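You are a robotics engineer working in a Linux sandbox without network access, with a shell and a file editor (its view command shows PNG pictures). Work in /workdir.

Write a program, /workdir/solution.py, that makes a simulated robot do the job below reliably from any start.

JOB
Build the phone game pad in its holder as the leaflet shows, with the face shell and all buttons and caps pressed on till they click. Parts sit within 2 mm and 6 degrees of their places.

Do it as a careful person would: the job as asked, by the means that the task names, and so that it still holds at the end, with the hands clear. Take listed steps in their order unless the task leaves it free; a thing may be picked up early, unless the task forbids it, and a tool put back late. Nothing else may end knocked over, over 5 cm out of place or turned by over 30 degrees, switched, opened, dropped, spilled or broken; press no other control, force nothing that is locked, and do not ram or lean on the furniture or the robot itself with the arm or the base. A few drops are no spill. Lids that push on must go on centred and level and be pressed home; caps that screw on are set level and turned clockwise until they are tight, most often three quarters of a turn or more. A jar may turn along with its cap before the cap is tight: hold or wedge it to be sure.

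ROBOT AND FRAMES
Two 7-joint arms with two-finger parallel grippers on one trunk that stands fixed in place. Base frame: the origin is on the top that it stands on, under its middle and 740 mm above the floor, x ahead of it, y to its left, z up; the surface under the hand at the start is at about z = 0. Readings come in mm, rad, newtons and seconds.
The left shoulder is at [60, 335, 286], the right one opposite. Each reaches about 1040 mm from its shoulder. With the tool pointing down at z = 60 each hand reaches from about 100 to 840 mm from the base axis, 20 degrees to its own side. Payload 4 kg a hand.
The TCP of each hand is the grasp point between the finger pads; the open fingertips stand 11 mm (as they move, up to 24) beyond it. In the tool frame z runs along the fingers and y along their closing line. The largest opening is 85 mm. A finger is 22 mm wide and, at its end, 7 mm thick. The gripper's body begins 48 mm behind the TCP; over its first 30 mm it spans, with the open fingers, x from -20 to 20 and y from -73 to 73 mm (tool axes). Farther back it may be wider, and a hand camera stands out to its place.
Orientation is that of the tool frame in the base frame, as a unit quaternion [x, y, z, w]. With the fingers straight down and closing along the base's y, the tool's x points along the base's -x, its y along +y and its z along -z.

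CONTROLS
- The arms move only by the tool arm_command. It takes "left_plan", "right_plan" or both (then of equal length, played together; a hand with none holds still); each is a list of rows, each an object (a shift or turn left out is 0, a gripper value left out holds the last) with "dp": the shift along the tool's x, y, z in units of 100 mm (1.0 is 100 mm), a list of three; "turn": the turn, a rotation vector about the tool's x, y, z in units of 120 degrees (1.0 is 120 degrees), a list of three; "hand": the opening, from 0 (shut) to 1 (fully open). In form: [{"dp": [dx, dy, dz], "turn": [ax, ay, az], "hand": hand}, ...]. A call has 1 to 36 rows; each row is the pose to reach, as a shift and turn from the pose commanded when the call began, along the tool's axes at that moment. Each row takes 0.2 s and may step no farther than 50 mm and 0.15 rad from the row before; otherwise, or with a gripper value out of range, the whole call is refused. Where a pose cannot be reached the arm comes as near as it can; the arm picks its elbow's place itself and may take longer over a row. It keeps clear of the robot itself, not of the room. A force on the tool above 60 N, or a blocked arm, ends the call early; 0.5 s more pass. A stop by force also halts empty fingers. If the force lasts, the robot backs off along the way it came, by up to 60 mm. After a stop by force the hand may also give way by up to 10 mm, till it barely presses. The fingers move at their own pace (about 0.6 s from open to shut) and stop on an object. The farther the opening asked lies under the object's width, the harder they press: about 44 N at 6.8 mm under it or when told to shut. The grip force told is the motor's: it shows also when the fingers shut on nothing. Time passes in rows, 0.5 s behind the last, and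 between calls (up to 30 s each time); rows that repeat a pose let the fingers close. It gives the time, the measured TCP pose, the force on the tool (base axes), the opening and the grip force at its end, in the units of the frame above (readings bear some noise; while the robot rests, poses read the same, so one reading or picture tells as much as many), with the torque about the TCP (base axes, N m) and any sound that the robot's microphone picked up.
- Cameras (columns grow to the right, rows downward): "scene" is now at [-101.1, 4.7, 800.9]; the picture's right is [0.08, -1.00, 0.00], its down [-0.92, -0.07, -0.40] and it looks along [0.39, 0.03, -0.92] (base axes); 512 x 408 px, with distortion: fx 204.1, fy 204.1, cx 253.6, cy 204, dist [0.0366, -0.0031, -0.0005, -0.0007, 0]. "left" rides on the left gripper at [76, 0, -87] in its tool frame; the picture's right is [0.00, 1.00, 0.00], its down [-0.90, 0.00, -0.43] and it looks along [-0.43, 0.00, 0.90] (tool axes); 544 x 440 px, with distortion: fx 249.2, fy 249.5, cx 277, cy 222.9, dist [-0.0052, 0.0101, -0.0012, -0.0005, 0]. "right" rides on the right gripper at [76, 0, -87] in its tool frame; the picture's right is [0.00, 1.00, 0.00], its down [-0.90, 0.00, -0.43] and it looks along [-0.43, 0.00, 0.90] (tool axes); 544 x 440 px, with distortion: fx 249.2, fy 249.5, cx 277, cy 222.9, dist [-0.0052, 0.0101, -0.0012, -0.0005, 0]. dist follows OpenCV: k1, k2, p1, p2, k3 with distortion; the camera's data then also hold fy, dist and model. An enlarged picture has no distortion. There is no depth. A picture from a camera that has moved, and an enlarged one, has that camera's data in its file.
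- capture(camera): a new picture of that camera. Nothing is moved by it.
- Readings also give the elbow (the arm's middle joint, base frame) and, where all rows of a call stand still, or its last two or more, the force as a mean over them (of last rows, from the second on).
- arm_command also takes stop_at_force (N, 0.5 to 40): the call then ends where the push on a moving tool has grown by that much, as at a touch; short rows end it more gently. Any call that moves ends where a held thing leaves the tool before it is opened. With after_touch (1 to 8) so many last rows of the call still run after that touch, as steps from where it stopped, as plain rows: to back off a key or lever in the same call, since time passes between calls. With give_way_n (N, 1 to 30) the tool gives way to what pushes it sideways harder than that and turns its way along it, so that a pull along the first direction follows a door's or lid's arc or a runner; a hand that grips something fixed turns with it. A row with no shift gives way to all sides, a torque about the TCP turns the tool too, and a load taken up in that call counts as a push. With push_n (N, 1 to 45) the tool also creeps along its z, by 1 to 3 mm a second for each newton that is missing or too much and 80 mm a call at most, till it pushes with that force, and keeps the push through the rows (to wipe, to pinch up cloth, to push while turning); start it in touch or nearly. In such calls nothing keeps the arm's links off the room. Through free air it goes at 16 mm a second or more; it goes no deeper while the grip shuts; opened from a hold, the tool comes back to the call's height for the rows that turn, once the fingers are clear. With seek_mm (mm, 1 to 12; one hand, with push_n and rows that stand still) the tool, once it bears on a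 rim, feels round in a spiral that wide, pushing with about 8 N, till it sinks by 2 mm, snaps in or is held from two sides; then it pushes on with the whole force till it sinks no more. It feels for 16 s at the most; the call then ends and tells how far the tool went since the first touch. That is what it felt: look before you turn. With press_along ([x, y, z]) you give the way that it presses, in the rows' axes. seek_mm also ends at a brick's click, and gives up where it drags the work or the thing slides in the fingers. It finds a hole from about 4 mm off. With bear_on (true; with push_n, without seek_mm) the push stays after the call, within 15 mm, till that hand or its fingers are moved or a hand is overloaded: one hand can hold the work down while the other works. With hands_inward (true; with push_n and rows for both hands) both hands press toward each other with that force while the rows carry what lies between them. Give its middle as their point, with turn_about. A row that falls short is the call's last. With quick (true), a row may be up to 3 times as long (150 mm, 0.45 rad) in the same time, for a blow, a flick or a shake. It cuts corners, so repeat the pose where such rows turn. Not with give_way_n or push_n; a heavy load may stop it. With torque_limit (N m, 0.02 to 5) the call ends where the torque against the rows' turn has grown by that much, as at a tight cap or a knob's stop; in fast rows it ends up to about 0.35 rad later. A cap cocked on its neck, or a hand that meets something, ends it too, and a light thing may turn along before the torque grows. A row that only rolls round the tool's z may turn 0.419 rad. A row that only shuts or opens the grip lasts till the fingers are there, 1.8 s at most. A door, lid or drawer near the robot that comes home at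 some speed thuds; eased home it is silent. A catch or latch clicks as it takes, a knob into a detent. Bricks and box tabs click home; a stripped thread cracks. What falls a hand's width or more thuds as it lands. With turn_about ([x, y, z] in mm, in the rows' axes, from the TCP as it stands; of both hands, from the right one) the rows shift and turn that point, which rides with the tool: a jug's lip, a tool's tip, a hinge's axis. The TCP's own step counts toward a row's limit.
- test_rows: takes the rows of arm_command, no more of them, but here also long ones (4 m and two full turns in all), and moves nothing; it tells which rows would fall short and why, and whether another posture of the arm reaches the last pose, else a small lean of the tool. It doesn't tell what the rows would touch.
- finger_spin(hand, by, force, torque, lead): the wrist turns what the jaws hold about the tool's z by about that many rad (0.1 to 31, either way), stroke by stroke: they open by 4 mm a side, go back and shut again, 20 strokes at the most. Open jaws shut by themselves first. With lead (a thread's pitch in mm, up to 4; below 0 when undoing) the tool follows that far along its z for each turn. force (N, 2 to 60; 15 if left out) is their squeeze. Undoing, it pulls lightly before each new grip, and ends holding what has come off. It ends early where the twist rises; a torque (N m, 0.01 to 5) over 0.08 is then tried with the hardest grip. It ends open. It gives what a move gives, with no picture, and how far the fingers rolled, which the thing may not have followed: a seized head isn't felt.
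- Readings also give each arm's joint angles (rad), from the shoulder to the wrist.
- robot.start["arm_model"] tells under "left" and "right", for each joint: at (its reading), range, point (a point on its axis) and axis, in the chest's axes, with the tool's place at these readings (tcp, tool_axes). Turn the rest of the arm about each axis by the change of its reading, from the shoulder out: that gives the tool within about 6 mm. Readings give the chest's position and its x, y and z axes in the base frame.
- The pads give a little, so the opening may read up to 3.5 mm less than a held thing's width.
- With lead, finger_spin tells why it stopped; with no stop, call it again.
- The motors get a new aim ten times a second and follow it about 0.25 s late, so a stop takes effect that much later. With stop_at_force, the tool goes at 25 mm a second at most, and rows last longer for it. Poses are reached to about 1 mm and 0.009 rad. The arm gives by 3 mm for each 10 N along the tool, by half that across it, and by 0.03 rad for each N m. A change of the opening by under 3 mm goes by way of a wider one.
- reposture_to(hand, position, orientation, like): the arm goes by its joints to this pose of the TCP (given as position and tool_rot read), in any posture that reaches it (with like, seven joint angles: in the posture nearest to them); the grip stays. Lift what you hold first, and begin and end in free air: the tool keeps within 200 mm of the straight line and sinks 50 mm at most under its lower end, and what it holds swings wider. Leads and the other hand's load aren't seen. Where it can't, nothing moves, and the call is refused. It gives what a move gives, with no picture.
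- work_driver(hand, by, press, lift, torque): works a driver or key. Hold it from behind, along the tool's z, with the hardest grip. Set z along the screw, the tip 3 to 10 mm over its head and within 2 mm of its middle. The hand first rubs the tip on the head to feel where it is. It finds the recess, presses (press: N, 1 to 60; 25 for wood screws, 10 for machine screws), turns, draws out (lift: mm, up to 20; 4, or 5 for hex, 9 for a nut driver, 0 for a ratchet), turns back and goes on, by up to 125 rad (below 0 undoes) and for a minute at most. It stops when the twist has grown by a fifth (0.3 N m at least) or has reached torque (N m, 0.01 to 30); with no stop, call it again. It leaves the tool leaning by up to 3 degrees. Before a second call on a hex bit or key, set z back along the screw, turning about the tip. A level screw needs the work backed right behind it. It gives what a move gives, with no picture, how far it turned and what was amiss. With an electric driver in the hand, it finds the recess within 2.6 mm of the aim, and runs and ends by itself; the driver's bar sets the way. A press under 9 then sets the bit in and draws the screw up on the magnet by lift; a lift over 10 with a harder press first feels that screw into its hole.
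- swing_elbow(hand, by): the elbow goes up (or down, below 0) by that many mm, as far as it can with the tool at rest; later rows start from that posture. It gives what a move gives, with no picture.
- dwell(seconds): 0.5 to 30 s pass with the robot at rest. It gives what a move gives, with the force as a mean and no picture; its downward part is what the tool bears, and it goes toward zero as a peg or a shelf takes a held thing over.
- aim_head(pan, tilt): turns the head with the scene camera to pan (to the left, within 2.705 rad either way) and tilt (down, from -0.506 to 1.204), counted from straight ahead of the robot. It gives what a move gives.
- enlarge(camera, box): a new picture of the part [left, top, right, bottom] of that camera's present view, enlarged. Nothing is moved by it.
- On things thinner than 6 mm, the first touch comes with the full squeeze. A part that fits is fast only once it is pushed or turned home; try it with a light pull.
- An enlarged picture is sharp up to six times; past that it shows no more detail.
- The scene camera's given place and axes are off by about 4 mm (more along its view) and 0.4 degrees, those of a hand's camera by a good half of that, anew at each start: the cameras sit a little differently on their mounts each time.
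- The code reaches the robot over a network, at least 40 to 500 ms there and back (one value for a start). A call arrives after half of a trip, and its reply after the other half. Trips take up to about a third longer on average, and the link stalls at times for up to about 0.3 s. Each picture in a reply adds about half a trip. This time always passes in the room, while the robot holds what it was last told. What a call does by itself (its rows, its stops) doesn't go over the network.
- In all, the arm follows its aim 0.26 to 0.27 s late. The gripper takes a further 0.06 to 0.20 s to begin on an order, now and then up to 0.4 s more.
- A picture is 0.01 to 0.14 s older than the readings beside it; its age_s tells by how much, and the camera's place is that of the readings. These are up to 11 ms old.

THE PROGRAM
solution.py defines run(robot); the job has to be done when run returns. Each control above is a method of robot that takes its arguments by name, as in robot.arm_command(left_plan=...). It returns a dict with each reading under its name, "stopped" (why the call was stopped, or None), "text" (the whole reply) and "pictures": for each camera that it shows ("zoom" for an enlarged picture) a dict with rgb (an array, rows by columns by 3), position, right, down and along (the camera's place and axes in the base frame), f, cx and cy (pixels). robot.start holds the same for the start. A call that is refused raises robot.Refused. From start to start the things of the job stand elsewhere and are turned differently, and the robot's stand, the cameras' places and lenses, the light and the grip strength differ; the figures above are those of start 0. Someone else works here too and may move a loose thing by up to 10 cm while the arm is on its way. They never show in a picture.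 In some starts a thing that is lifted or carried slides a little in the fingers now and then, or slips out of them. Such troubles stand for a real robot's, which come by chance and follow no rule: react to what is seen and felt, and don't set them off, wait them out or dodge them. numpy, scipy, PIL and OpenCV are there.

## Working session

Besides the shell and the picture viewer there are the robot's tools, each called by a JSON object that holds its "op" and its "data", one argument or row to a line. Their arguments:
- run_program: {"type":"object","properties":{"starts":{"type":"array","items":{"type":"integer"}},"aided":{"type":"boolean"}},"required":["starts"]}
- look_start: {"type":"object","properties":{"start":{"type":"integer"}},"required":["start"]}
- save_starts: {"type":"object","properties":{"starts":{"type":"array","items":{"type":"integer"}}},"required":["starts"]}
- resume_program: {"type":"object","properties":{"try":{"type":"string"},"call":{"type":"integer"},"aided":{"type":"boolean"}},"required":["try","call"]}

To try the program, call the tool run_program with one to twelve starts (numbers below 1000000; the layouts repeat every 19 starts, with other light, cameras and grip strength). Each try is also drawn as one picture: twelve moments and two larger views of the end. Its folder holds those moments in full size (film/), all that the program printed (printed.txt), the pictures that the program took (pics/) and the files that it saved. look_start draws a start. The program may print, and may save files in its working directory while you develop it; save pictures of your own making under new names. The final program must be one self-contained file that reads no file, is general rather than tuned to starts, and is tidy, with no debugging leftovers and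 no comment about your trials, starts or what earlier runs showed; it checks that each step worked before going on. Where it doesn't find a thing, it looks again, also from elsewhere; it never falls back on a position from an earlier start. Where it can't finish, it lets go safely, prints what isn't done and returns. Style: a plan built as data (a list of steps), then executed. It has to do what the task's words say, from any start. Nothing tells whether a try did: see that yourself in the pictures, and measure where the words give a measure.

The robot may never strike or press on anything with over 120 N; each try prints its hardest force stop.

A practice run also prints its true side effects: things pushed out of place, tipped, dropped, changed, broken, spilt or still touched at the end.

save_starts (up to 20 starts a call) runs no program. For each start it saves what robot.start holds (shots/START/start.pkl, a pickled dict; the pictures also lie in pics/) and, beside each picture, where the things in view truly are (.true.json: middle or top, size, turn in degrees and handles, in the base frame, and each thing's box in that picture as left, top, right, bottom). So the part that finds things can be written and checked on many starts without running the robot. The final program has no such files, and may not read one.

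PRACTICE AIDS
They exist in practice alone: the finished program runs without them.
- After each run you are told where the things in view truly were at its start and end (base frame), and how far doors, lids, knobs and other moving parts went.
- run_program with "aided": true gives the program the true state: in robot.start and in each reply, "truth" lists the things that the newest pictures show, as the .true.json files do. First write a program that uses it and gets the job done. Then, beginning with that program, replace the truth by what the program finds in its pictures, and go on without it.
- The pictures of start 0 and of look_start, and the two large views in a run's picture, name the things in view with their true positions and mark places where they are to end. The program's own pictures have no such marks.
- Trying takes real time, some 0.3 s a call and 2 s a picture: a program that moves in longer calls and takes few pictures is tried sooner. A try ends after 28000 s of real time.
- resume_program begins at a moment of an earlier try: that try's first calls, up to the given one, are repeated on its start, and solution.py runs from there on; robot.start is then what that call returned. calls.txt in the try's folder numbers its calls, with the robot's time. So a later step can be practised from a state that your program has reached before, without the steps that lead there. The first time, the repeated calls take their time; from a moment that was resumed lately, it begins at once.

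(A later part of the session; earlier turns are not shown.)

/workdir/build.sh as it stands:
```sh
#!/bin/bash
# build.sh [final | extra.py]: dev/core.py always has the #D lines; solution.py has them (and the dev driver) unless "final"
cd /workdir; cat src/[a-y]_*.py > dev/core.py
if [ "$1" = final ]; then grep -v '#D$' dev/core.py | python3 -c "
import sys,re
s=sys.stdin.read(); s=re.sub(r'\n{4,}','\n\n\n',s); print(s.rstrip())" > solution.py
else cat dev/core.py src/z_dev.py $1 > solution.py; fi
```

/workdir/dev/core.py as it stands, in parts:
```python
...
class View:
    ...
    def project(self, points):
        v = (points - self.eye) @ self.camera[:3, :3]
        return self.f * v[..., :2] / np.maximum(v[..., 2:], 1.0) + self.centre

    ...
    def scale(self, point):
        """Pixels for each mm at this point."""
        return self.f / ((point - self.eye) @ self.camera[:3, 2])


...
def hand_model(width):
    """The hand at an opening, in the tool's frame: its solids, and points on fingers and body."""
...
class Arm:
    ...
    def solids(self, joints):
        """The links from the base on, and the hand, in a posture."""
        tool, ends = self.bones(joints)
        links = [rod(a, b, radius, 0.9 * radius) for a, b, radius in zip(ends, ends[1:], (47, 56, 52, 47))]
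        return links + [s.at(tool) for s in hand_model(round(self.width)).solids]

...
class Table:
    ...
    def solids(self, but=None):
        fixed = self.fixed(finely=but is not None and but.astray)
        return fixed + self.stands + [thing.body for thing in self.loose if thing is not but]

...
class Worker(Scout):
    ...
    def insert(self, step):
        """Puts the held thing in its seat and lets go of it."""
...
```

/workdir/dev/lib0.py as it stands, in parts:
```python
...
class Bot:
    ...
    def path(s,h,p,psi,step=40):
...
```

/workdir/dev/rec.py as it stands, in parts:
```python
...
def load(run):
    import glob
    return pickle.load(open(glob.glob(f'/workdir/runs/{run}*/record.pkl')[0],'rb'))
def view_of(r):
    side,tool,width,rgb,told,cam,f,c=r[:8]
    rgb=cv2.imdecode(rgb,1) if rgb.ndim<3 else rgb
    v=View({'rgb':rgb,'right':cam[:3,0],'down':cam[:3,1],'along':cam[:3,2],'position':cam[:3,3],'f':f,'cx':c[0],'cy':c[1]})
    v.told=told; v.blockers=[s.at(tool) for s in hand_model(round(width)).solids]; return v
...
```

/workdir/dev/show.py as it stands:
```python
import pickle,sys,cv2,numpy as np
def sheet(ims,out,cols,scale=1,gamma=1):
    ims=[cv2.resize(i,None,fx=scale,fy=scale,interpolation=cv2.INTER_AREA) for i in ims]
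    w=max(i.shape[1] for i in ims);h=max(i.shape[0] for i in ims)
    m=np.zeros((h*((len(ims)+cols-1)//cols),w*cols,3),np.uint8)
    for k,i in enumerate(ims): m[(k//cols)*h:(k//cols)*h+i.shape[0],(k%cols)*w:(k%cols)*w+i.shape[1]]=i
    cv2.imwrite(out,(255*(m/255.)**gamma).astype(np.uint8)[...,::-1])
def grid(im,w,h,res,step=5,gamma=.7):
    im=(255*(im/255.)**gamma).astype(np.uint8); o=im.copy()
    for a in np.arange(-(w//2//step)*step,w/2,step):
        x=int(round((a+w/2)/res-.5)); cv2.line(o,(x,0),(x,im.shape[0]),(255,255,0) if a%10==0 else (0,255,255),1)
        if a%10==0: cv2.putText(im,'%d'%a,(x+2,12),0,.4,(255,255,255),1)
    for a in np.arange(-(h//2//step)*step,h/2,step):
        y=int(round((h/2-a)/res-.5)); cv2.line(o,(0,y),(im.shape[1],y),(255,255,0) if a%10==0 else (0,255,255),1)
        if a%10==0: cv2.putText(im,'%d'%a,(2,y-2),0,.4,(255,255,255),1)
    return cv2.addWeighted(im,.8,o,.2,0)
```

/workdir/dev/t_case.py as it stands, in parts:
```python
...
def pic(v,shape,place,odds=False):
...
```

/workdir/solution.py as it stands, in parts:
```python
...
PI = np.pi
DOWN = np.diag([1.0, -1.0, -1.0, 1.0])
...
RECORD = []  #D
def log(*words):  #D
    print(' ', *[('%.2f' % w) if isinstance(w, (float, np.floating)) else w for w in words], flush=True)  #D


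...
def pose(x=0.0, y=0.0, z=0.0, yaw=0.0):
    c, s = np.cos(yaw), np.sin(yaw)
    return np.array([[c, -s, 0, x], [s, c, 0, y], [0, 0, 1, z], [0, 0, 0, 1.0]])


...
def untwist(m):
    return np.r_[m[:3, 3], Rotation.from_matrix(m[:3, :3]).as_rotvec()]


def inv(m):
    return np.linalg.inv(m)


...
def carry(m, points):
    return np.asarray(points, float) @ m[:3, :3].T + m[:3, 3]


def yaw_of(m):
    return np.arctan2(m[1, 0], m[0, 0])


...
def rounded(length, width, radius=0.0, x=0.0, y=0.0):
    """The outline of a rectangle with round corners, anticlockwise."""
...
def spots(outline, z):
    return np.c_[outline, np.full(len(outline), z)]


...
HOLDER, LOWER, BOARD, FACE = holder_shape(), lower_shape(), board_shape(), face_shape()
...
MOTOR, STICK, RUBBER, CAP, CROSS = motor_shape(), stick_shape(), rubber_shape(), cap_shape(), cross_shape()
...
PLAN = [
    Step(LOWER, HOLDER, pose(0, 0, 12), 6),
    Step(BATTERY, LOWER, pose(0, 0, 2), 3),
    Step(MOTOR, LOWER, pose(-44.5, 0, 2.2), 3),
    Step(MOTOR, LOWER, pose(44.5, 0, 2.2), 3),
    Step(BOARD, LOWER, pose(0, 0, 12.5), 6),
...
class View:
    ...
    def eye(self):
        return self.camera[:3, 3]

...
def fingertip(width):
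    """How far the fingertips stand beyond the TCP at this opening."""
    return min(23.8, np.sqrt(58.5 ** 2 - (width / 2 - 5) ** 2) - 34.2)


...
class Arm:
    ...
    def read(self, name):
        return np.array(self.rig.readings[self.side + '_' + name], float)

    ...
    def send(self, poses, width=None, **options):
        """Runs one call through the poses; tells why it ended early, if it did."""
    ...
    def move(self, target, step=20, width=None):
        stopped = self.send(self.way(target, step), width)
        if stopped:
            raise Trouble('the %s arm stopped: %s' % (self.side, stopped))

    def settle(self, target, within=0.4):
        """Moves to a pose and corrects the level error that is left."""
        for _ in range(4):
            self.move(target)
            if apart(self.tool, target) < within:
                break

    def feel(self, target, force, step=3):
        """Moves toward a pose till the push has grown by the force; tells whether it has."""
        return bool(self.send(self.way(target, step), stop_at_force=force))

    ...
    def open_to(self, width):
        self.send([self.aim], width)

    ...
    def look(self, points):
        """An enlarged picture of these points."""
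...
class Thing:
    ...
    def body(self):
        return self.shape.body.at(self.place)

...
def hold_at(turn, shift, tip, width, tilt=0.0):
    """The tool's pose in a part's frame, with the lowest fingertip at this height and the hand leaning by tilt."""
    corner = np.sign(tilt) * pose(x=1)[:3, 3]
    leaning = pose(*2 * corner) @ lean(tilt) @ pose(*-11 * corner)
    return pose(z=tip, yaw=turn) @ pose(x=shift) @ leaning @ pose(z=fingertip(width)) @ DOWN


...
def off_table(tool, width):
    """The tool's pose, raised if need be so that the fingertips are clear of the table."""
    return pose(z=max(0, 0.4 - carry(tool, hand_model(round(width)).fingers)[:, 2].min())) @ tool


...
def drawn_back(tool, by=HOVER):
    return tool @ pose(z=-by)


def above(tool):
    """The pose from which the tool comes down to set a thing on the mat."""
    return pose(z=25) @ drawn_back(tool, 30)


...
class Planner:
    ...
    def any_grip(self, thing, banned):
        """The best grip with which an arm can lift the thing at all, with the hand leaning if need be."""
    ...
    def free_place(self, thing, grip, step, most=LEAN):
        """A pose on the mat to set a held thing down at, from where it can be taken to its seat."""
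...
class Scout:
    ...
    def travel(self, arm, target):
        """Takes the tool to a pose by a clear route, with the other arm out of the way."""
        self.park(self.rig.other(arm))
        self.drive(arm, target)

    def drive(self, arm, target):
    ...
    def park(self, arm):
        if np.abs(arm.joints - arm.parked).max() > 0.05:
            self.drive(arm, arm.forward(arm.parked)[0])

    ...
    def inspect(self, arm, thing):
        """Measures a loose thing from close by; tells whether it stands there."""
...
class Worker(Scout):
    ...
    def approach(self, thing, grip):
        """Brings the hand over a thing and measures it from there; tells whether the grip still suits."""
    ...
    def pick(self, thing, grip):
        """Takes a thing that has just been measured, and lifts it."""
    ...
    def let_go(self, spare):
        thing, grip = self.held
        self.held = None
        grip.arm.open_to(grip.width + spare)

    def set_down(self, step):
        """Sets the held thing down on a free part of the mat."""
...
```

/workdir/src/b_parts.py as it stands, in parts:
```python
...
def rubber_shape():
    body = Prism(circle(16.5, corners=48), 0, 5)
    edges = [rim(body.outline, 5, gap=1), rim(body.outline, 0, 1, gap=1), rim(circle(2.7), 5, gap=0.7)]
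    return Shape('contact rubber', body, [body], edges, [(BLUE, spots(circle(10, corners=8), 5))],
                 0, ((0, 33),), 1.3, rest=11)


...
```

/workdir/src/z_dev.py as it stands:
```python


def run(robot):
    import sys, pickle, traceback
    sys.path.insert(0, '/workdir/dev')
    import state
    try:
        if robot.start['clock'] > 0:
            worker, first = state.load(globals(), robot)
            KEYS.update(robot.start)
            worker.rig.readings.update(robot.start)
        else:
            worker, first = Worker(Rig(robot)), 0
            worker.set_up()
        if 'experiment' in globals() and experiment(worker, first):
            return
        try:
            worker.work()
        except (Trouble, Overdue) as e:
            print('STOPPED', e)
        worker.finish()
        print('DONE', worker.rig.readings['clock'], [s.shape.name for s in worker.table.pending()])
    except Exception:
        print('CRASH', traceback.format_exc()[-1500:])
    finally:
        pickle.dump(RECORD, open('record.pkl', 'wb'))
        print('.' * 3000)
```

View /workdir/tmp/a.png

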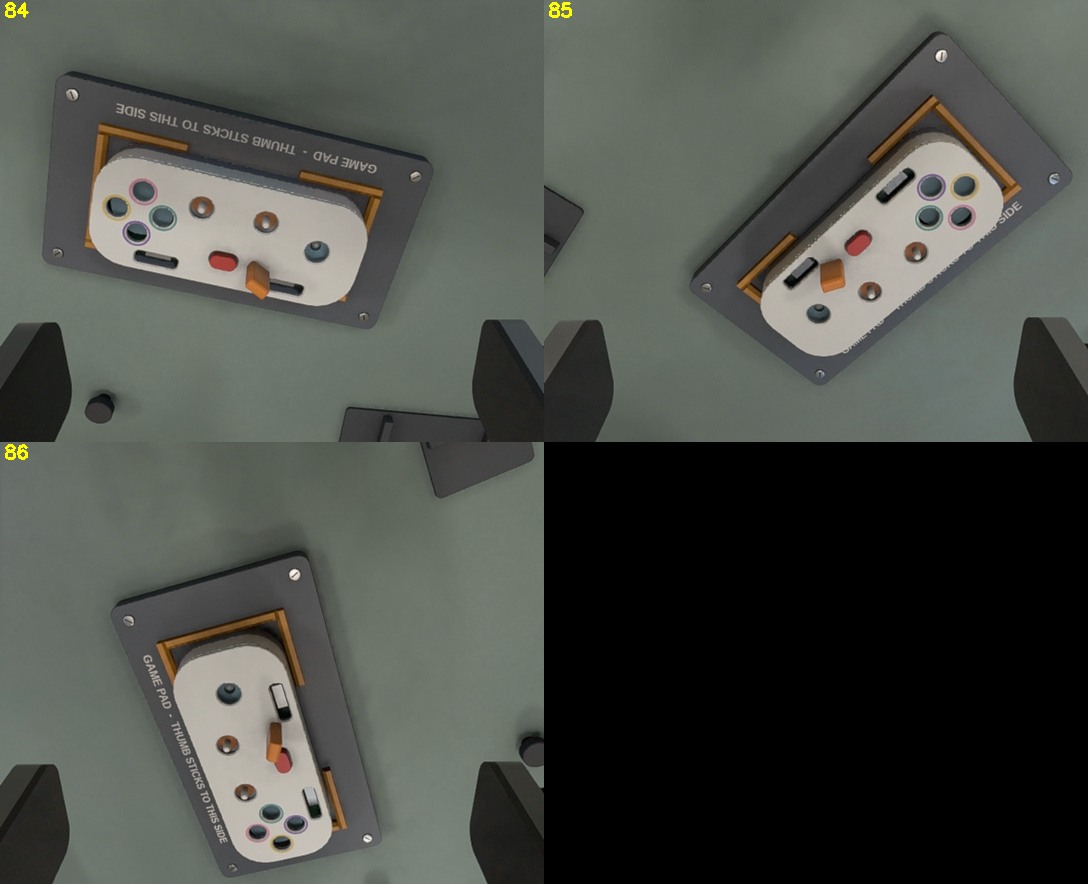

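View /workdir/tmp/b.png

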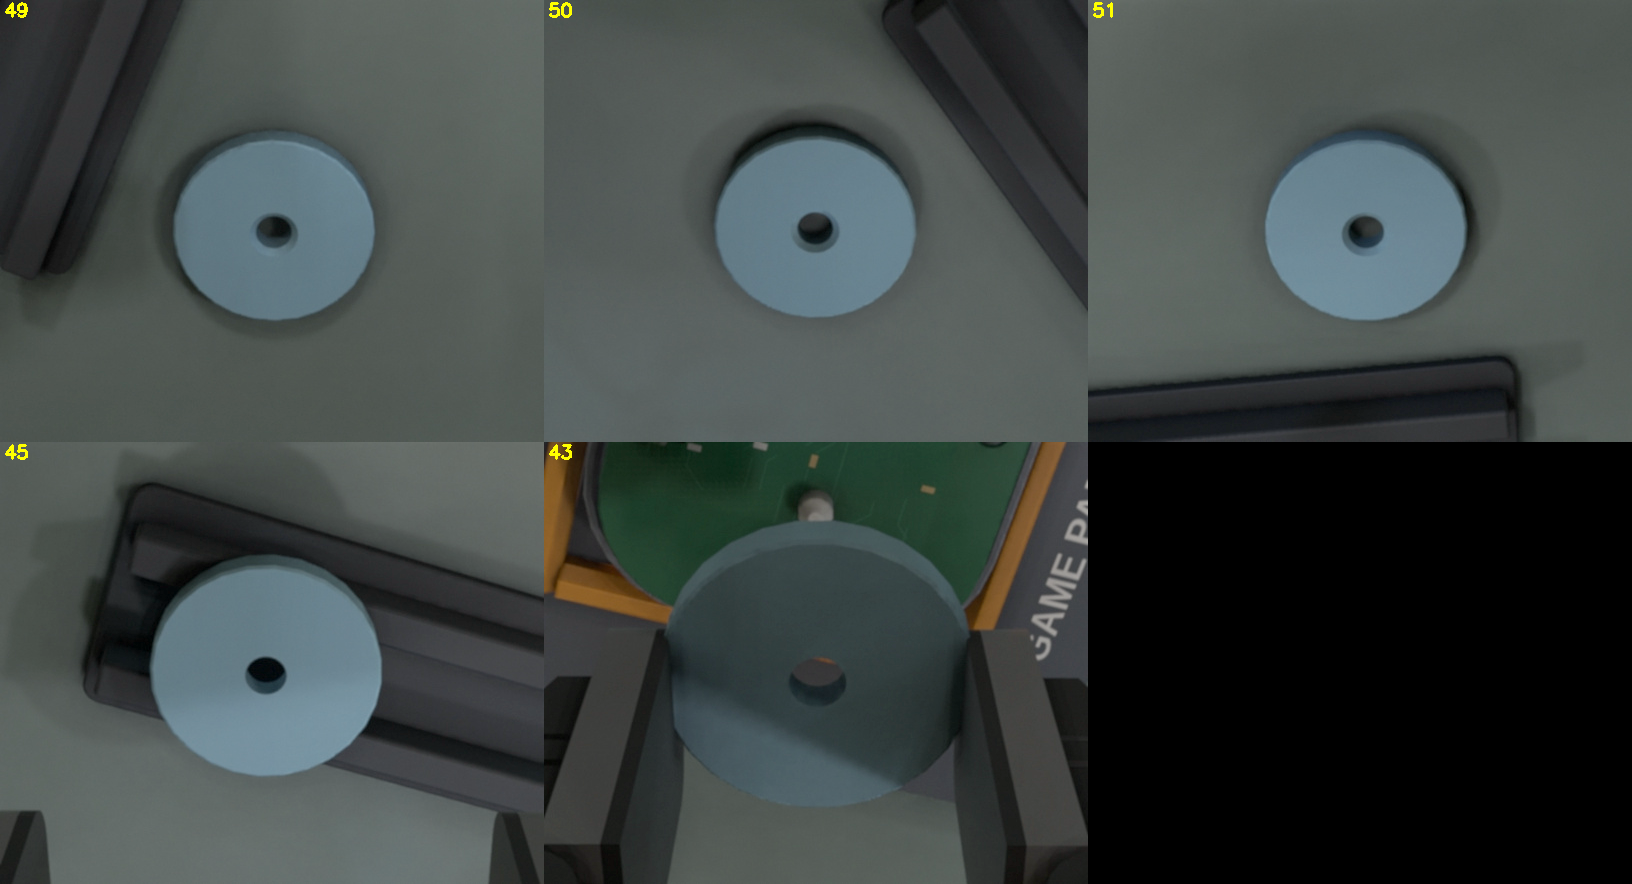

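View /workdir/tmp/c.png

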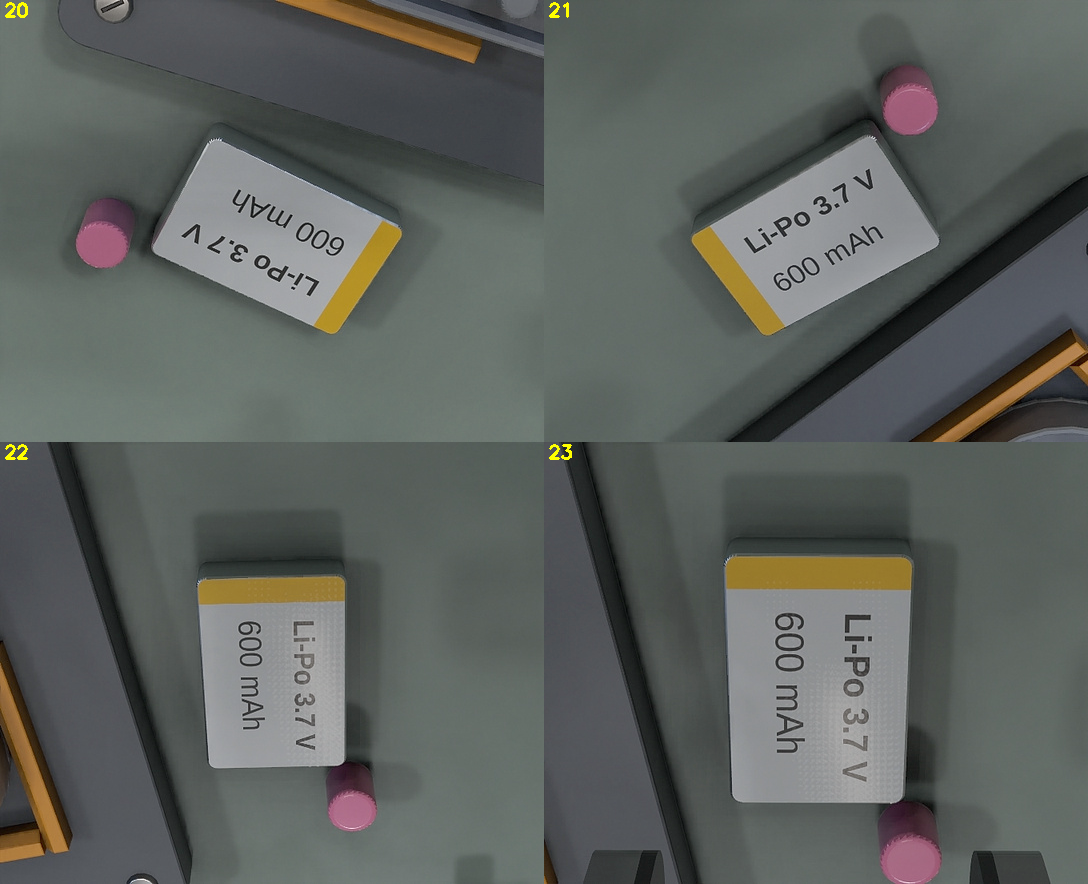

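```bash
cd /workdir && python3 - <<'E'
import pickle,sys
sys.path.insert(0,'dev')
from show import sheet
G=pickle.load(open('data/geo0.pkl','rb'))
print(type(G), len(G))
g=G[0] if isinstance(G,list) else None
print(type(g), g.keys() if isinstance(g,dict) else [type(x) for x in g])
F=[g for g in G if 'finger' in str(g['tag'] if isinstance(g,dict) else g[0])]
print(len(F))
for f in F: print({k:(v if not hasattr(v,'shape') or v.size<17 else v.shape) for k,v in f.items() if k!='pic' and not isinstance(v,(dict,list))} if isinstance(f,dict) else f[0])
E
```

```text
Traceback (most recent call last):
  File "<stdin>", line 4, in <module>
FileNotFoundError: [Errno 2] No such file or directory: 'data/geo0.pkl'
```

```bash
cd /workdir && F='gather\|attitude\|refused\|recognise\|at grip\|placed'; awk '/DROP 5 /{p=1} p' runs/019_start45/printed.txt | grep -v "$F" | head -84 | cut -c1-110 | sed 's/contact rubber//'
```

```text
=== DROP 5  seat 648.6
TROUBLE dropped on purpose
  SLIP at [300.3 136.3  90.8] 650.00
  candidate 42 3  125 [293.86 137.46  32.3 ] tilt 13.74 rating 0.94
     truth [294.0, 138.0, 32.0] tilt 12
  candidate 45 3  30.50 [294.08 137.51  32.64] tilt 12.66 rating 0.79
     truth [294.0, 138.0, 32.0] tilt 12
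  stray grip left [291.56 140.02  55.96] width 33 43 lean 18.91
  shut 30.30 10.3 [-1.71 -0.08 -0.09  0.04 -0.19 -0.24]
  set down [287.5 275.5   0. ] tilt 0.00 lean 31.56 fall 0.00
  on mat [ 0.67 -0.35  0.41] [ 0.2 -0.2  0.1]
  candidate 48 3  30.50 [287.72 274.99   2.51] tilt 179.61 rating 0.93
     truth [288.0, 275.0, 3.0] tilt 0
  stray grip left [296.25 272.7   25.72] width 33 43 lean 34.38
  shut 30.70 12.5 [-0.06  0.36  0.2  -0.13  0.02  0.2 ]
  set down [ 144.32 -138.24   15.88] tilt 74.23 lean 71.00 fall 0.00
  on mat [-0.35  0.11  4.18] [-0.3 -0.2  0.5]
  candidate 51 3  30.50 [ 151.09 -127.05    2.4 ] tilt 179.03 rating 0.84
  candidate 51 3  30.50 [ 151.76 -121.08   -2.98] tilt 49.20 rating 0.46
     truth [151.0, -127.0, 3.0] tilt 180
  stray grip right [ 159.59 -129.32   25.72] width 33 43 lean 34.38
  shut 26.70 0.1 [ 0.03  0.14 -0.96  0.05  0.09 -0.08]
TROUBLE the fingers did not get the 
  candidate 57 3  125 [118.12 -63.4    2.1 ] tilt 0.33 rating 1.15
     truth [118.0, -63.0, 3.0] tilt 180
  candidate 60 3  30.50 [118.2  -63.25   2.35] tilt 179.14 rating 0.99
     truth [118.0, -63.0, 3.0] tilt 180
  survey: missing []
  stray grip left [118.06 -63.76  25.77] width 33 43 lean 17.19
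  shut 32.30 15.9 [ 0.37 -0.51 -0.75 -0.31 -0.16  0.07]
  set down [ 160.09 -106.59   16.18] tilt 127.05 lean 71.00 fall 0.00
  >> stopped stopped (left hand): the held thing left the tool; the commanded pose is now the measured one
TROUBLE the part slipped out of the fingers
  SLIP at [  69.6 -109.4  117.9] 996.60
  candidate 63 3  125 [ 108.67 -135.06    2.19] tilt 0.71 rating 1.15
     truth [109.0, -134.0, 3.0] tilt 0
  candidate 66 3  30.50 [ 108.63 -134.78    2.12] tilt 179.67 rating 0.97
     truth [109.0, -134.0, 3.0] tilt 0
  stray grip right [ 117.15 -137.07   25.72] width 33 43 lean 34.38
  shut 30.90 10.5 [-0.38  0.24  0.17 -0.06  0.03  0.41]
  set down [ 80.63 193.37  15.88] tilt 74.30 lean 71.00 fall 0.00
  on mat [ 0.59 -0.45  5.77] [-0.4 -0.3  0.3]
  candidate 69 3  30.50 [ 87.58 181.38   2.15] tilt 179.54 rating 0.91
     truth [88.0, 182.0, 3.0] tilt 180
  stray grip right [ 87.27 181.3   23.56] width 33 43 lean 0.00
  shut 32.80 16.3 [ 0.64  0.59  0.06 -0.13  0.1   0.07]
  set down [112.47 177.34  17.23] tilt 108.54 lean 71.00 fall 0.00
  on mat [-0.17 -0.7   6.36] [ 0.2 -0.2  0.9]
  candidate 72 3  30.50 [108.45 194.11   2.35] tilt 179.31 rating 0.93
     truth [109.0, 195.0, 3.0] tilt 180
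  stray grip right [108.45 193.59  25.77] width 33 43 lean 17.19
  shut 32.60 16.3 [-1.07  0.45 -0.57 -0.09 -0.02  0.11]
  set down [207.02 257.56  16.2 ] tilt 126.88 lean 71.00 fall 0.00
  on mat [ 0.9  -0.58 -0.88] [-0.5 -0.3  0.2]
  candidate 75 3  30.50 [210.02 266.76   2.  ] tilt 179.68 rating 0.98
     truth [210.0, 267.0, 3.0] tilt 180
  stray grip left [216.27 260.51  25.72] width 33 43 lean 34.38
  shut 31.50 12.9 [ 0.22  0.48 -0.12 -0.13  0.05 -0.05]
  set down [ 144.32 -138.24   15.88] tilt 74.30 lean 71.00 fall 0.00
  on mat [ 0.47 -0.9   3.02] [ 0.8 -0.3  0.5]
  candidate 78 3  30.50 [ 138.54 -162.43    2.17] tilt 179.53 rating 0.88
     truth [139.0, -162.0, 3.0] tilt 180
  stray grip left [ 138.54 -162.76   23.56] width 33 43 lean 0.00
  shut 32.80 15.9 [ 0.34  0.54  0.06 -0.08  0.08  0.16]
  set down [ 144.3  -138.28   17.22] tilt 109.47 lean 71.00 fall 0.00
  on mat [ 0.14 -0.24 -0.42] [ 0.5 -1.7  0.9]
  candidate 81 3  30.50 [ 141.66 -154.29    1.83] tilt 177.68 rating 0.83
     truth [142.0, -154.0, 3.0] tilt 180
  stray grip right [ 149.23 -158.67   25.72] width 33 43 lean 34.38
  shut 31.90 15.4 [-0.17 -0.53  0.15 -0.    0.41 -0.18]
  >> stopped stopped in row 3 (right hand): the held thing left the tool; the commanded pose is now the measur
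TROUBLE the part slipped out of the fingers
  SLIP at [ 180.8 -178.4   79.3] 1515.90
  candidate 84 3  125 [ 145.39 -157.04    2.25] tilt 1.00 rating 1.15
     truth [146.0, -156.0, 3.0] tilt 180
  candidate 87 3  30.50 [ 145.37 -156.83    2.25] tilt 179.53 rating 0.95
     truth [146.0, -156.0, 3.0] tilt 180
  stray grip right [ 145.37 -148.01   25.72] width 33 43 lean 34.38
  shut 31.20 12.0 [-1.44  0.23 -1.41 -0.04 -0.34 -0.15]
  set down [ 80.63 193.36  15.94] tilt 75.09 lean 71.00 fall 0.28
  on mat [ 0.05 -0.77  4.46] [-0.1 -0.5  0.6]
  candidate 90 3  30.50 [ 73.75 196.05  15.19] tilt 90.60 rating 0.73
     truth [74.0, 196.0, 15.0] tilt 90
  stray grip right [ 75.68 191.46  36.68] width 33 43 lean 0.00
```

```bash
cd /workdir && cp -r src tmp/src_ctx7a
cat > tmp/exp_grip.py <<'E'


def experiment(w, first):
    import os
    n = int(os.getcwd().split('start')[-1])
    rig, pl = w.rig, w.planner
    rig.deadline = 620
    L, R = rig.arms
    def save(name, pic):
        cv2.imwrite(name + '.png', pic.rgb[..., ::-1])
    try:
        if n % 19 in (0, 3):
            for arm in rig.arms: w.park(arm)
            t = np.eye(4); t[:3, :3] = np.array([[0, 0, 1], [-1, 0, 0], [0, -1, 0]]).T; t[:3, 3] = 380, 20, 130
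            w.drive(L, t)
            w.drive(R, pose(380, -56, 215, -PI / 2) @ DOWN)
            for wd in (55, 10):
                L.open_to(wd)
                for pts in (spots(rounded(30, wd + 40), -20), spots(rounded(10, 20, 0, 0, wd / 2 + 4), 16)):
                    R.look(carry(L.tool, np.r_[pts, pts * [1, 1, 0] + [0, 0, 26]])); RECORD[-1] += ('hand', L.tool, L.width)
            w.drive(L, t @ pose(yaw=PI / 2 - 0.01)) if 0 else None
            w.park(R); w.park(L)
    except Trouble as e:
        print('finger', e)
    board = next(t for t in w.table.loose if t.shape is BOARD)
    def ready(thing):
        for _ in range(3):
            g = pl.any_grip(thing, [])
            if w.approach(thing, g): return g
    def tool_for(thing, g, tip, tilt=0.0, shift=0.0):
        return thing.place @ hold_at(yaw_of(g.hold), shift, tip, g.width, tilt)
    try:
        g = ready(board); arm = g.arm
        for tip, squeeze, stage in [(-3.5, 7, 0), (-2, 7, 0), (-1, 7, 0), (-1, 3.5, 0), (0, 3.5, 0), (0, 3.5, 1), (0.6, 2.5, 1), (-3.5, 7, 0)]:
            tool = tool_for(board, g, tip)
            arm.move(drawn_back(tool, 12), width=65); arm.settle(drawn_back(tool, 12)); arm.move(tool, 4)
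            z0 = arm.tool[2, 3] - tool[2, 3]
            if stage: arm.open_to(57.5)
            arm.open_to(55 - squeeze); a = arm.width, float(arm.read('finger_force'))
            arm.send([arm.aim] * 4)
            log('STAND tip', tip, 'sq', squeeze, stage, 'dz', z0, 'w', *a, 'later', arm.width, float(arm.read('finger_force')), 'rise', arm.tool[2, 3] - tool[2, 3] - z0)
            arm.open_to(65)
            arm.move(drawn_back(tool)); arm.open_to(85); w.inspect(arm, board)
        g = g._replace(hold=hold_at(yaw_of(g.hold), 0, -0.0 - 1.5, 55))
        w.pick(board, g)
        place = pl.free_place(board, g, PLAN[4]); tool = pose(z=2) @ place @ g.hold
        w.travel(arm, above(tool)); arm.move(tool); w.let_go(8); arm.move(drawn_back(tool))
        board = Thing(BOARD, place); w.table.loose.append(board)
        for opening, force, squeeze in [(59, 4, 3), (59, 4, 7), (59, 10, 3), (62, 4, 2), (58, 15, 5)]:
            arm.open_to(85); w.inspect(arm, board)
            tool = tool_for(board, g, 0)
            arm.move(drawn_back(tool, 10), width=opening); arm.settle(drawn_back(tool, 10))
            hit = arm.feel(drawn_back(tool, -8), force, 1.5)
            z0 = arm.tool[2, 3] - fingertip(arm.width); f0 = arm.read('ft_force')[2]
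            arm.open_to(55 - squeeze); a = arm.width, float(arm.read('finger_force')), arm.read('ft_force')[2]
            try:
                arm.move(pose(z=8) @ arm.tool, 3); arm.send([arm.aim] * 4); b = arm.width, float(arm.read('finger_force'))
            except Slip:
                b = ('slip',)
            log('MAT', opening, force, squeeze, hit, 'tip z', z0, f0, 'w', *a, 'lifted', *b)
            arm.move(pose(z=0.8) @ tool, 3); arm.open_to(65); arm.move(drawn_back(tool))
    except Trouble as e:
        print('board', e)
    try:
        rub = next(t for t in w.table.loose if t.shape is RUBBER)
        g = ready(rub); arm = g.arm
        w.pick(rub, g); w.set_down(PLAN[5]); rub = w.table.loose[-1]
        for tilt, shift, tip in [(0, 0, 0.4), (-0.6, 0, 0.4), (-0.6, 2, 0.4), (-0.6, -2, 0.4), (-0.6, 4, 0.4), (-0.3, 0, 0.4), (0.6, 0, 0.4), (0.6, -2, 0.4)]:
            g = pl.any_grip(rub, []); g = ready(rub); arm = g.arm
            tool = off_table(tool_for(rub, g, tip, tilt, shift), 33)
            w.travel(arm, drawn_back(tool, 40)); arm.move(drawn_back(tool, 12), width=40); arm.settle(drawn_back(tool, 12)); hit = arm.feel(tool, 4)
            err = untwist(inv(tool) @ arm.tool)[:3]
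            arm.open_to(29.5); a = arm.width
            arm.open_to(26); 
            log('RUB', tilt, shift, hit, err, 'w', a, arm.width, float(arm.read('finger_force')))
            arm.look(carry(rub.place, RUBBER.body.corners * 1.5)); RECORD[-1] += (RUBBER.name, rub.place)
            arm.open_to(42); arm.move(drawn_back(tool, 40))
    except Trouble as e:
        print('rubber', e)
    except Overdue:
        pass
    return True
E
./build.sh tmp/exp_grip.py && python3 -c "
import ast;ast.parse(open('solution.py').read())" && cat dev/t_flow.py | head -60
```

```text
"""runs the recovery code with saved views, to catch plain errors"""
import sys; sys.path.insert(0,'/workdir/dev')
import t_case
from t_dry import *
core.RECORD+=[()]*5
C={c['id']:c for c in t_case.cases('017')}
for wide,close in (('017_21:4','017_21:5'),('017_23:15','017_23:15'),('017_23:13','017_23:14')):
    W=make(2,True); T=W.table; c=C[wide]; shape=SH[c['shape']]; T.holder=c['holder']
    for a in W.rig.arms: a.holder=T.holder
    core.log=lambda *w: print(*w) if w[0] in ('candidate','stray grip','set down') else 0
    for st in PLAN:
        if st.shape is shape: break
        T.built[st]=T.seat(st); T.loose.remove(next(t for t in T.loose if t.shape is st.shape))
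    t=next(t for t in T.loose if t.shape is shape); g=W.planner.any_grip(t,[]); W.pick(t,g)
    W.views_round=lambda s,p,r: t_case.views_of(C[wide if r>100 else close])
    q=W.held[1].arm; q.send([pose(*c['point'][:2],90)@DOWN])
    W.recover(Slip('x')); print([ (t.shape.name,t.astray) for t in T.loose if t.shape is shape])
    for _ in range(3):
        try: W.advance()
        except Trouble as e: print('trouble',e)
        print('  ->',[(t.shape.name,t.astray,t.doubtful) for t in T.loose if t.shape is shape],len(T.built),W.shaken)
```

{"op": "run_program", "data": {
  "starts": [0,58,44,22],
  "aided": true
}}

```text
start 0: the program ran to its end; ended at 389 s after 271 calls; force stops 0; side effects: none; picture: runs/020_start0/film.png
truly, at the start (base frame, mm): lower shell middle [148.0, 112.0, 9.0], turned -144.0 degrees; pad battery middle [462.0, 546.0, 4.0], turned -172.0 degrees; circuit board middle [366.0, 258.0, 14.0], turned -119.0 degrees; rumble motor middle [541.0, 331.0, 5.0], turned -36.0 degrees; stick module middle [484.0, -21.0, 8.0], turned -55.0 degrees; contact rubber middle [340.0, 463.0, 14.0], turned -118.0 degrees; rumble motor middle [438.0, 478.0, 5.0], turned -131.0 degrees; stick module middle [469.0, 392.0, 8.0], turned -26.0 degrees; contact rubber middle [310.0, 406.0, 14.0], turned -118.0 degrees; face shell middle [265.0, -238.0, 8.0], turned 34.0 degrees; shoulder bar middle [399.0, 89.0, 6.0], turned 78.0 degrees; shoulder bar middle [390.0, -385.0, 6.0], turned -3.0 degrees; direction cross middle [448.0, -93.0, 7.0], turned -157.0 degrees; home button middle [412.0, -47.0, 6.0], turned 139.0 degrees; play button middle [273.0, -118.0, 6.0], turned 44.0 degrees; play button middle [353.0, -363.0, 6.0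], turned -5.0 degrees
truly, at the end (base frame, mm): lower shell middle [148.0, 112.0, 9.0], turned -144.0 degrees; pad battery middle [462.0, 546.0, 4.0], turned -172.0 degrees; circuit board middle [161.0, -141.0, 3.0], turned -120.0 degrees; rumble motor middle [541.0, 331.0, 5.0], turned -36.0 degrees; stick module middle [484.0, -21.0, 8.0], turned -55.0 degrees; contact rubber middle [340.0, 463.0, 14.0], turned -118.0 degrees; rumble motor middle [438.0, 478.0, 5.0], turned -131.0 degrees; stick module middle [469.0, 392.0, 8.0], turned -26.0 degrees; contact rubber middle [432.0, 180.0, 3.0], turned -116.0 degrees; face shell middle [265.0, -238.0, 8.0], turned 34.0 degrees; shoulder bar middle [399.0, 89.0, 6.0], turned 78.0 degrees; thumb cap middle [313.0, -384.0, 7.0], turned -179.0 degrees; shoulder bar middle [390.0, -385.0, 6.0], turned -3.0 degrees; thumb cap middle [206.0, -476.0, 7.0], turned -129.0 degrees; direction cross middle [448.0, -93.0, 7.0], turned -157.0 degrees; home button middle [412.0, -47.0, 6.0], turned 139.0 degrees
..............................................................................................................................................................................................................................................................................................................................................................................................................................................................................................................................................................................................................................................................................................................................................................................................................................................................................................................................................................................................................................................................................................................................................................................................................................................................................................................................................................................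.....................................................................................................................................................................................................................................................................................................................................................................................................................................................................................................................................................................................................................................................................................................................................................................................................................................................................................................................................................................................................................................................................................................................................................................................................................

start 58: the program ran to its end; ended at 446 s after 264 calls; force stops 0; side effects: none; picture: runs/020_start58/film.png
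truly, at the start (base frame, mm): lower shell middle [54.0, 165.0, 9.0], turned -69.0 degrees; pad battery middle [421.0, 6.0, 4.0], turned 178.0 degrees; circuit board middle [383.0, 263.0, 14.0], turned -84.0 degrees; contact rubber middle [447.0, 446.0, 14.0], turned -122.0 degrees; stick module middle [266.0, 171.0, 8.0], turned 33.0 degrees; contact rubber middle [413.0, 391.0, 14.0], turned -122.0 degrees; face shell middle [411.0, -335.0, 8.0], turned -152.0 degrees; shoulder bar middle [296.0, -329.0, 6.0], turned -99.0 degrees; thumb cap middle [261.0, -358.0, 7.0], turned -105.0 degrees; thumb cap middle [309.0, -169.0, 7.0], turned -64.0 degrees; direction cross middle [78.0, -127.0, 7.0], turned -34.0 degrees; home button middle [379.0, 95.0, 6.0], turned 149.0 degrees; play button middle [344.0, -179.0, 6.0], turned -23.0 degrees; play button middle [273.0, -275.0, 6.0], turned -1.0 degrees; leaflet middle [576.0, 38.0, 133.0], turned -90.0 degrees; rubber rest middle [431.0, 420.0, 6.0], turned -122.0 degrees
truly, at the end (base frame, mm): lower shell middle [54.0, 165.0, 9.0], turned -69.0 degrees; pad battery middle [421.0, 6.0, 4.0], turned 178.0 degrees; circuit board middle [315.0, 468.0, 3.0], turned -83.0 degrees; contact rubber middle [447.0, 446.0, 14.0], turned -122.0 degrees; rumble motor middle [173.0, 323.0, 5.0], turned 6.0 degrees; contact rubber middle [303.0, 227.0, 3.0], turned -119.0 degrees; face shell middle [411.0, -335.0, 8.0], turned -152.0 degrees; shoulder bar middle [296.0, -329.0, 6.0], turned -99.0 degrees; thumb cap middle [261.0, -358.0, 7.0], turned -105.0 degrees; shoulder bar middle [161.0, -395.0, 6.0], turned 158.0 degrees; direction cross middle [78.0, -127.0, 7.0], turned -34.0 degrees; home button middle [379.0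, 95.0, 6.0], turned 149.0 degrees; play button middle [189.0, -189.0, 6.0], turned -180.0 degrees; play button middle [344.0, -179.0, 6.0], turned -23.0 degrees; play button middle [151.0, -102.0, 6.0], turned 105.0 degrees; board rest middle [383.0, 263.0, 6.0], turned 6.0 degrees
....................................................................................................................................................................................................................................................................................................................................................................................................................................................................................................................................................................................................................................................................................................................................................................................................................................................................................................................................................................................................................................................................................................................................................................................................................................................................................................................................................................................................................................................................................................................................................................................................................................................................................................................................................................................................................................................................................................................................................................................................................................................................................................................................................................................................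...............................................................................................................................................................................................................................................................................................................................................................................................

start 44: the program ran to its end; ended at 464 s after 307 calls; force stops 0; side effects: pad leaflet is still touched; picture: runs/020_start44/film.png
truly, at the start (base frame, mm): lower shell middle [237.0, 133.0, 9.0], turned -17.0 degrees; pad battery middle [323.0, 248.0, 4.0], turned 44.0 degrees; circuit board middle [426.0, 130.0, 14.0], turned -53.0 degrees; rumble motor middle [262.0, 291.0, 5.0], turned 144.0 degrees; stick module middle [255.0, 419.0, 8.0], turned -112.0 degrees; contact rubber middle [425.0, 349.0, 14.0], turned -106.0 degrees; rumble motor middle [505.0, 339.0, 5.0], turned -44.0 degrees; stick module middle [205.0, 267.0, 8.0], turned 81.0 degrees; contact rubber middle [408.0, 287.0, 14.0], turned -106.0 degrees; face shell middle [275.0, -265.0, 8.0], turned 31.0 degrees; shoulder bar middle [460.0, -150.0, 6.0], turned 179.0 degrees; thumb cap middle [381.0, -547.0, 7.0], turned 146.0 degrees; thumb cap middle [520.0, -443.0, 7.0], turned 33.0 degrees; direction cross middle [379.0, -464.0, 7.0], turned -8.0 degrees; home button middle [511.0, -291.0, 6.0], turned 161.0 degrees; play button middle [470.0, -344.0, 6.0], turned -123.0 degrees
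truly, at the end (base frame, mm): lower shell middle [237.0, 133.0, 9.0], turned -17.0 degrees; pad battery middle [323.0, 248.0, 4.0], turned 44.0 degrees; circuit board middle [417.0, 121.0, 14.0], turned -53.0 degrees; rumble motor middle [262.0, 291.0, 5.0], turned 144.0 degrees; stick module middle [255.0, 419.0, 8.0], turned -112.0 degrees; contact rubber middle [425.0, 349.0, 14.0], turned -106.0 degrees; rumble motor middle [505.0, 339.0, 5.0], turned -44.0 degrees; stick module middle [205.0, 267.0, 8.0], turned 81.0 degrees; contact rubber middle [446.0, -14.0, 3.0], turned -112.0 degrees; face shell middle [275.0, -265.0, 8.0], turned 31.0 degrees; shoulder bar middle [460.0, -150.0, 6.0], turned 179.0 degrees; shoulder bar middle [197.0, -412.0, 6.0], turned 49.0 degrees; home button middle [511.0, -291.0, 6.0], turned 161.0 degrees; play button middle [422.0, -149.0, 6.0], turned -93.0 degrees; board rest middle [426.0, 129.0, 6.0], turned 37.0 degrees; leaflet middle [675.0, -55.0, 145.0], turned -90.0 degrees
..............................................................................................................................................................................................................................................................................................................................................................................................................................................................................................................................................................................................................................................................................................................................................................................................................................................................................................................................................................................................................................................................................................................................................................................................................................................................................................................................................................................................................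.....................................................................................................................................................................................................................................................................................................................................................................................................................................................................................................................................................................................................................................................................................................................................................................................................................................................................................................................................................................................................................................................................................................................................................................................

start 22: the program ran to its end; ended at 399 s after 296 calls; force stops 0; side effects: none; picture: runs/020_start22/film.png
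truly, at the start (base frame, mm): lower shell middle [440.0, 19.0, 9.0], turned 36.0 degrees; pad battery middle [187.0, 16.0, 4.0], turned 143.0 degrees; circuit board middle [348.0, 180.0, 14.0], turned -113.0 degrees; rumble motor middle [319.0, 443.0, 5.0], turned 171.0 degrees; stick module middle [263.0, 291.0, 8.0], turned -65.0 degrees; contact rubber middle [561.0, 372.0, 14.0], turned -118.0 degrees; rumble motor middle [226.0, 310.0, 5.0], turned -7.0 degrees; stick module middle [105.0, 40.0, 8.0], turned 74.0 degrees; contact rubber middle [532.0, 315.0, 14.0], turned -118.0 degrees; face shell middle [582.0, -436.0, 8.0], turned -115.0 degrees; shoulder bar middle [408.0, -204.0, 6.0], turned 95.0 degrees; thumb cap middle [176.0, -237.0, 7.0], turned 156.0 degrees; shoulder bar middle [350.0, -182.0, 6.0], turned 94.0 degrees; thumb cap middle [393.0, -288.0, 7.0], turned 151.0 degrees; direction cross middle [348.0, -237.0, 7.0], turned -18.0 degrees; play button middle [400.0, -143.0, 6.0], turned 15.0 degrees
truly, at the end (base frame, mm): lower shell middle [440.0, 19.0, 9.0], turned 36.0 degrees; pad battery middle [187.0, 16.0, 4.0], turned 143.0 degrees; circuit board middle [186.0, -115.0, 3.0], turned -112.0 degrees; rumble motor middle [319.0, 443.0, 5.0], turned 171.0 degrees; stick module middle [263.0, 291.0, 8.0], turned -65.0 degrees; contact rubber middle [561.0, 372.0, 14.0], turned -118.0 degrees; rumble motor middle [226.0, 310.0, 5.0], turned -7.0 degrees; stick module middle [105.0, 40.0, 8.0], turned 74.0 degrees; contact rubber middle [432.0, 129.0, 3.0], turned -112.0 degrees; face shell middle [582.0, -436.0, 8.0], turned -115.0 degrees; shoulder bar middle [408.0, -204.0, 6.0], turned 95.0 degrees; thumb cap middle [176.0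, -237.0, 7.0], turned 156.0 degrees; shoulder bar middle [350.0, -182.0, 6.0], turned 94.0 degrees; thumb cap middle [393.0, -288.0, 7.0], turned 151.0 degrees; direction cross middle [348.0, -237.0, 7.0], turned -18.0 degrees; play button middle [400.0, -143.0, 6.0], turned 15.0 degrees
..............................................................................................................................................................................................................................................................................................................................................................................................................................................................................................................................................................................................................................................................................................................................................................................................................................................................................................................................................................................................................................................................................................................................................................................................................................................................................................................................................................................................................................................................................................................................................................................................................................................................................................................................................................................................................................................................................................................................................................................................................................................................................................................................................................................................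.....................................................................................................................................................................................................................................................................................................................................................................................................
```

```bash
cd /workdir; for s in 0 58 44 22; do echo == $s; grep "STAND\|MAT\|RUB\|^finger\|^board\|^rubber\|CRASH\|stopped" runs/020_start$s/printed.txt | cut -c1-130; done; python3 - <<'E'
import sys; sys.path.insert(0,'dev')
from rec import *
R=load('020_start0'); ims=[]
for r in R:
    if len(r)>8 and r[8]=='hand':
        v=view_of(r); im=(255*(v.rgb/255.)**0.6).astype(np.uint8)
        for s in hand_model(round(r[10])).solids[:4]:
            c=carry(r[9],s.corners); c=c[c[:,2]>c[:,2].mean()]
            cv2.polylines(im,[cv2.convexHull(np.int32(v.project(c)))],True,(255,0,0),1)
        ims.append(im); print(r[10], v.scale(r[9][:3,3]))
sheet(ims,'tmp/rec.png',2)
E
```

```text
== 0
finger the left arm cannot get there
  STAND tip -3.50 sq 7 0 dz 0.00 w 54.80 34.70 later 54.80 34.30 rise 0.00
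  STAND tip -2 sq 7 0 dz -0.50 w 55.10 34.70 later 55.10 34.30 rise 0.80
  STAND tip -1 sq 7 0 dz -0.50 w 55.00 34.90 later 55.00 34.10 rise 0.20
  STAND tip -1 sq 3.50 0 dz 0.10 w 50.80 2.50 later 50.80 2.50 rise 2.50
  STAND tip 0 sq 3.50 0 dz -0.20 w 51.10 0.20 later 51.10 0.30 rise 0.00
  STAND tip 0 sq 3.50 1 dz -0.20 w 52.00 0.40 later 52.00 0.60 rise 2.10
  STAND tip 0.60 sq 2.50 1 dz -0.80 w 52.40 0.10 later 52.40 0.20 rise 0.70
  STAND tip -3.50 sq 7 0 dz 0.20 w 54.90 33.60 later 54.90 34.40 rise 0.10
  MAT 59 4 3 True tip z 0.31 -0.10 w 51.90 0.00 5.00 lifted 51.90 0.00
  MAT 59 4 7 True tip z 0.15 0.60 w 46.30 1.20 5.50 lifted 48.30 0.00
  MAT 59 10 3 True tip z 0.02 0.40 w 52.60 0.20 6.50 lifted 52.60 0.10
  MAT 62 4 2 True tip z 0.22 0.50 w 52.50 0.60 6.10 lifted 52.50 0.10
  >> stopped stopped in row 5 (left hand): the held thing left the tool; the commanded pose is now the measured one
  MAT 58 15 5 False tip z 0.02 12.50 w 49.80 4.20 17.90 lifted slip
  RUB 0 0 False [ 0.24 -0.8   0.26] w 31.50 31.50 24.30
rubber the left arm cannot get there
== 58
  STAND tip -3.50 sq 7 0 dz -0.80 w 55.20 24.30 later 55.20 24.70 rise 0.40
  STAND tip -2 sq 7 0 dz -0.60 w 54.90 24.90 later 54.90 24.90 rise 0.20
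  STAND tip -1 sq 7 0 dz 0.40 w 49.30 4.80 later 49.30 5.40 rise 2.60
  STAND tip -1 sq 3.50 0 dz -0.10 w 55.00 12.40 later 55.00 12.00 rise 0.10
  STAND tip 0 sq 3.50 0 dz 0.10 w 51.60 0.30 later 51.10 0.30 rise 2.10
  STAND tip 0 sq 3.50 1 dz -0.70 w 52.80 5.90 later 52.80 5.50 rise 2.20
  STAND tip 0.60 sq 2.50 1 dz 0.30 w 52.30 0.30 later 52.30 0.20 rise 0.90
  STAND tip -3.50 sq 7 0 dz 0.00 w 54.80 24.80 later 54.80 24.20 rise 0.30
  MAT 59 4 3 True tip z 0.12 1.50 w 52.50 1.10 6.40 lifted 52.10 0.00
  MAT 59 4 7 True tip z 0.32 1.00 w 48.70 1.60 8.50 lifted 47.90 0.00
  MAT 59 10 3 True tip z 0.15 1.40 w 52.30 1.20 7.30 lifted 51.90 0.10
  MAT 62 4 2 True tip z 0.35 1.00 w 53.80 1.80 5.00 lifted 53.20 0.10
  MAT 58 15 5 True tip z 0.16 2.60 w 50.30 1.30 7.80 lifted 50.30 0.00
  RUB 0 0 False [-0.03  0.64 -0.24] w 31.80 31.80 23.70
rubber the left arm cannot get there
== 44
  STAND tip -3.50 sq 7 0 dz -0.30 w 54.80 17.60 later 54.80 17.00 rise 0.10
  STAND tip -2 sq 7 0 dz -0.40 w 55.00 17.00 later 55.00 16.90 rise 0.00
  STAND tip -1 sq 7 0 dz 0.60 w 48.20 0.50 later 48.20 0.70 rise 2.90
  STAND tip -1 sq 3.50 0 dz 0.20 w 55.20 9.10 later 55.20 9.40 rise -0.20
  STAND tip 0 sq 3.50 0 dz 0.00 w 51.90 2.00 later 51.90 2.30 rise 1.40
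  STAND tip 0 sq 3.50 1 dz 0.70 w 52.50 0.80 later 52.50 1.70 rise 1.20
  STAND tip 0.60 sq 2.50 1 dz 0.90 w 52.40 0.40 later 52.40 0.40 rise 0.50
  STAND tip -3.50 sq 7 0 dz 0.20 w 54.70 17.30 later 54.70 17.30 rise -0.30
  >> stopped stopped in row 3 (left hand): the held thing left the tool; the commanded pose is now the measured one
board the part slipped out of the fingers
  RUB 0 0 False [ 0.11 -0.35 -0.54] w 31.70 31.70 15.80
  RUB -0.60 0 False [ 0.53 -0.85 -0.33] w 31.00 31.00 12.50
  RUB -0.60 2 False [-0.78 -0.34  0.47] w 31.00 31.00 12.10
  RUB -0.60 -2 False [-0.34 -1.16 -0.2 ] w 30.90 30.40 12.80
  RUB -0.60 4 False [0.71 0.19 0.76] w 30.60 30.60 12.30
  RUB -0.30 0 False [ 0.83  0.29 -0.61] w 30.70 30.70 12.50
  RUB 0.60 0 False [-1.54  0.48 -0.13] w 30.50 30.50 13.30
  RUB 0.60 -2 False [-0.64  0.75 -0.02] w 30.30 30.30 13.00
== 22
finger the left arm cannot get there
  STAND tip -3.50 sq 7 0 dz 0.50 w 54.70 29.10 later 54.70 29.30 rise 0.00
  STAND tip -2 sq 7 0 dz -0.30 w 54.90 33.80 later 54.90 33.60 rise 0.10
  STAND tip -1 sq 7 0 dz -0.10 w 55.40 33.70 later 55.40 33.80 rise 0.20
  STAND tip -1 sq 3.50 0 dz -0.20 w 55.60 12.40 later 55.60 12.20 rise 0.20
  STAND tip 0 sq 3.50 0 dz 0.40 w 51.20 0.10 later 51.50 0.20 rise -0.20
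  STAND tip 0 sq 3.50 1 dz 0.30 w 51.30 0.30 later 51.30 0.30 rise 1.80
  STAND tip 0.60 sq 2.50 1 dz 0.40 w 52.40 0.20 later 52.40 0.50 rise 0.70
  STAND tip -3.50 sq 7 0 dz 0.10 w 55.00 29.20 later 55.00 29.00 rise 0.10
  >> stopped stopped in row 1 (left hand): the held thing left the tool; the commanded pose is now the measured one
board the part slipped out of the fingers
  RUB 0 0 False [-0.55 -0.32  0.16] w 31.20 31.20 23.10
  RUB -0.60 0 False [ 0.1   0.04 -0.03] w 30.60 30.60 22.50
  RUB -0.60 2 False [-0.31 -0.92  0.54] w 30.50 30.50 18.90
  RUB -0.60 -2 False [-0.08 -0.28 -0.63] w 30.30 30.30 19.10
  RUB -0.60 4 False [ 0.6  -0.73  0.68] w 30.50 30.50 19.50
  RUB -0.30 0 False [-0.43 -0.73 -0.16] w 30.40 30.40 18.50
  RUB 0.60 0 False [-0.89  1.43  0.52] w 30.30 30.30 18.60
  RUB 0.60 -2 False [ 0.26  0.39 -0.03] w 30.20 30.20 18.10Traceback (most recent call last):
  File "<stdin>", line 11, in <module>
  File "/workdir/dev/show.py", line 4, in sheet
    w=max(i.shape[1] for i in ims);h=max(i.shape[0] for i in ims)
ValueError: max() iterable argument is empty
```

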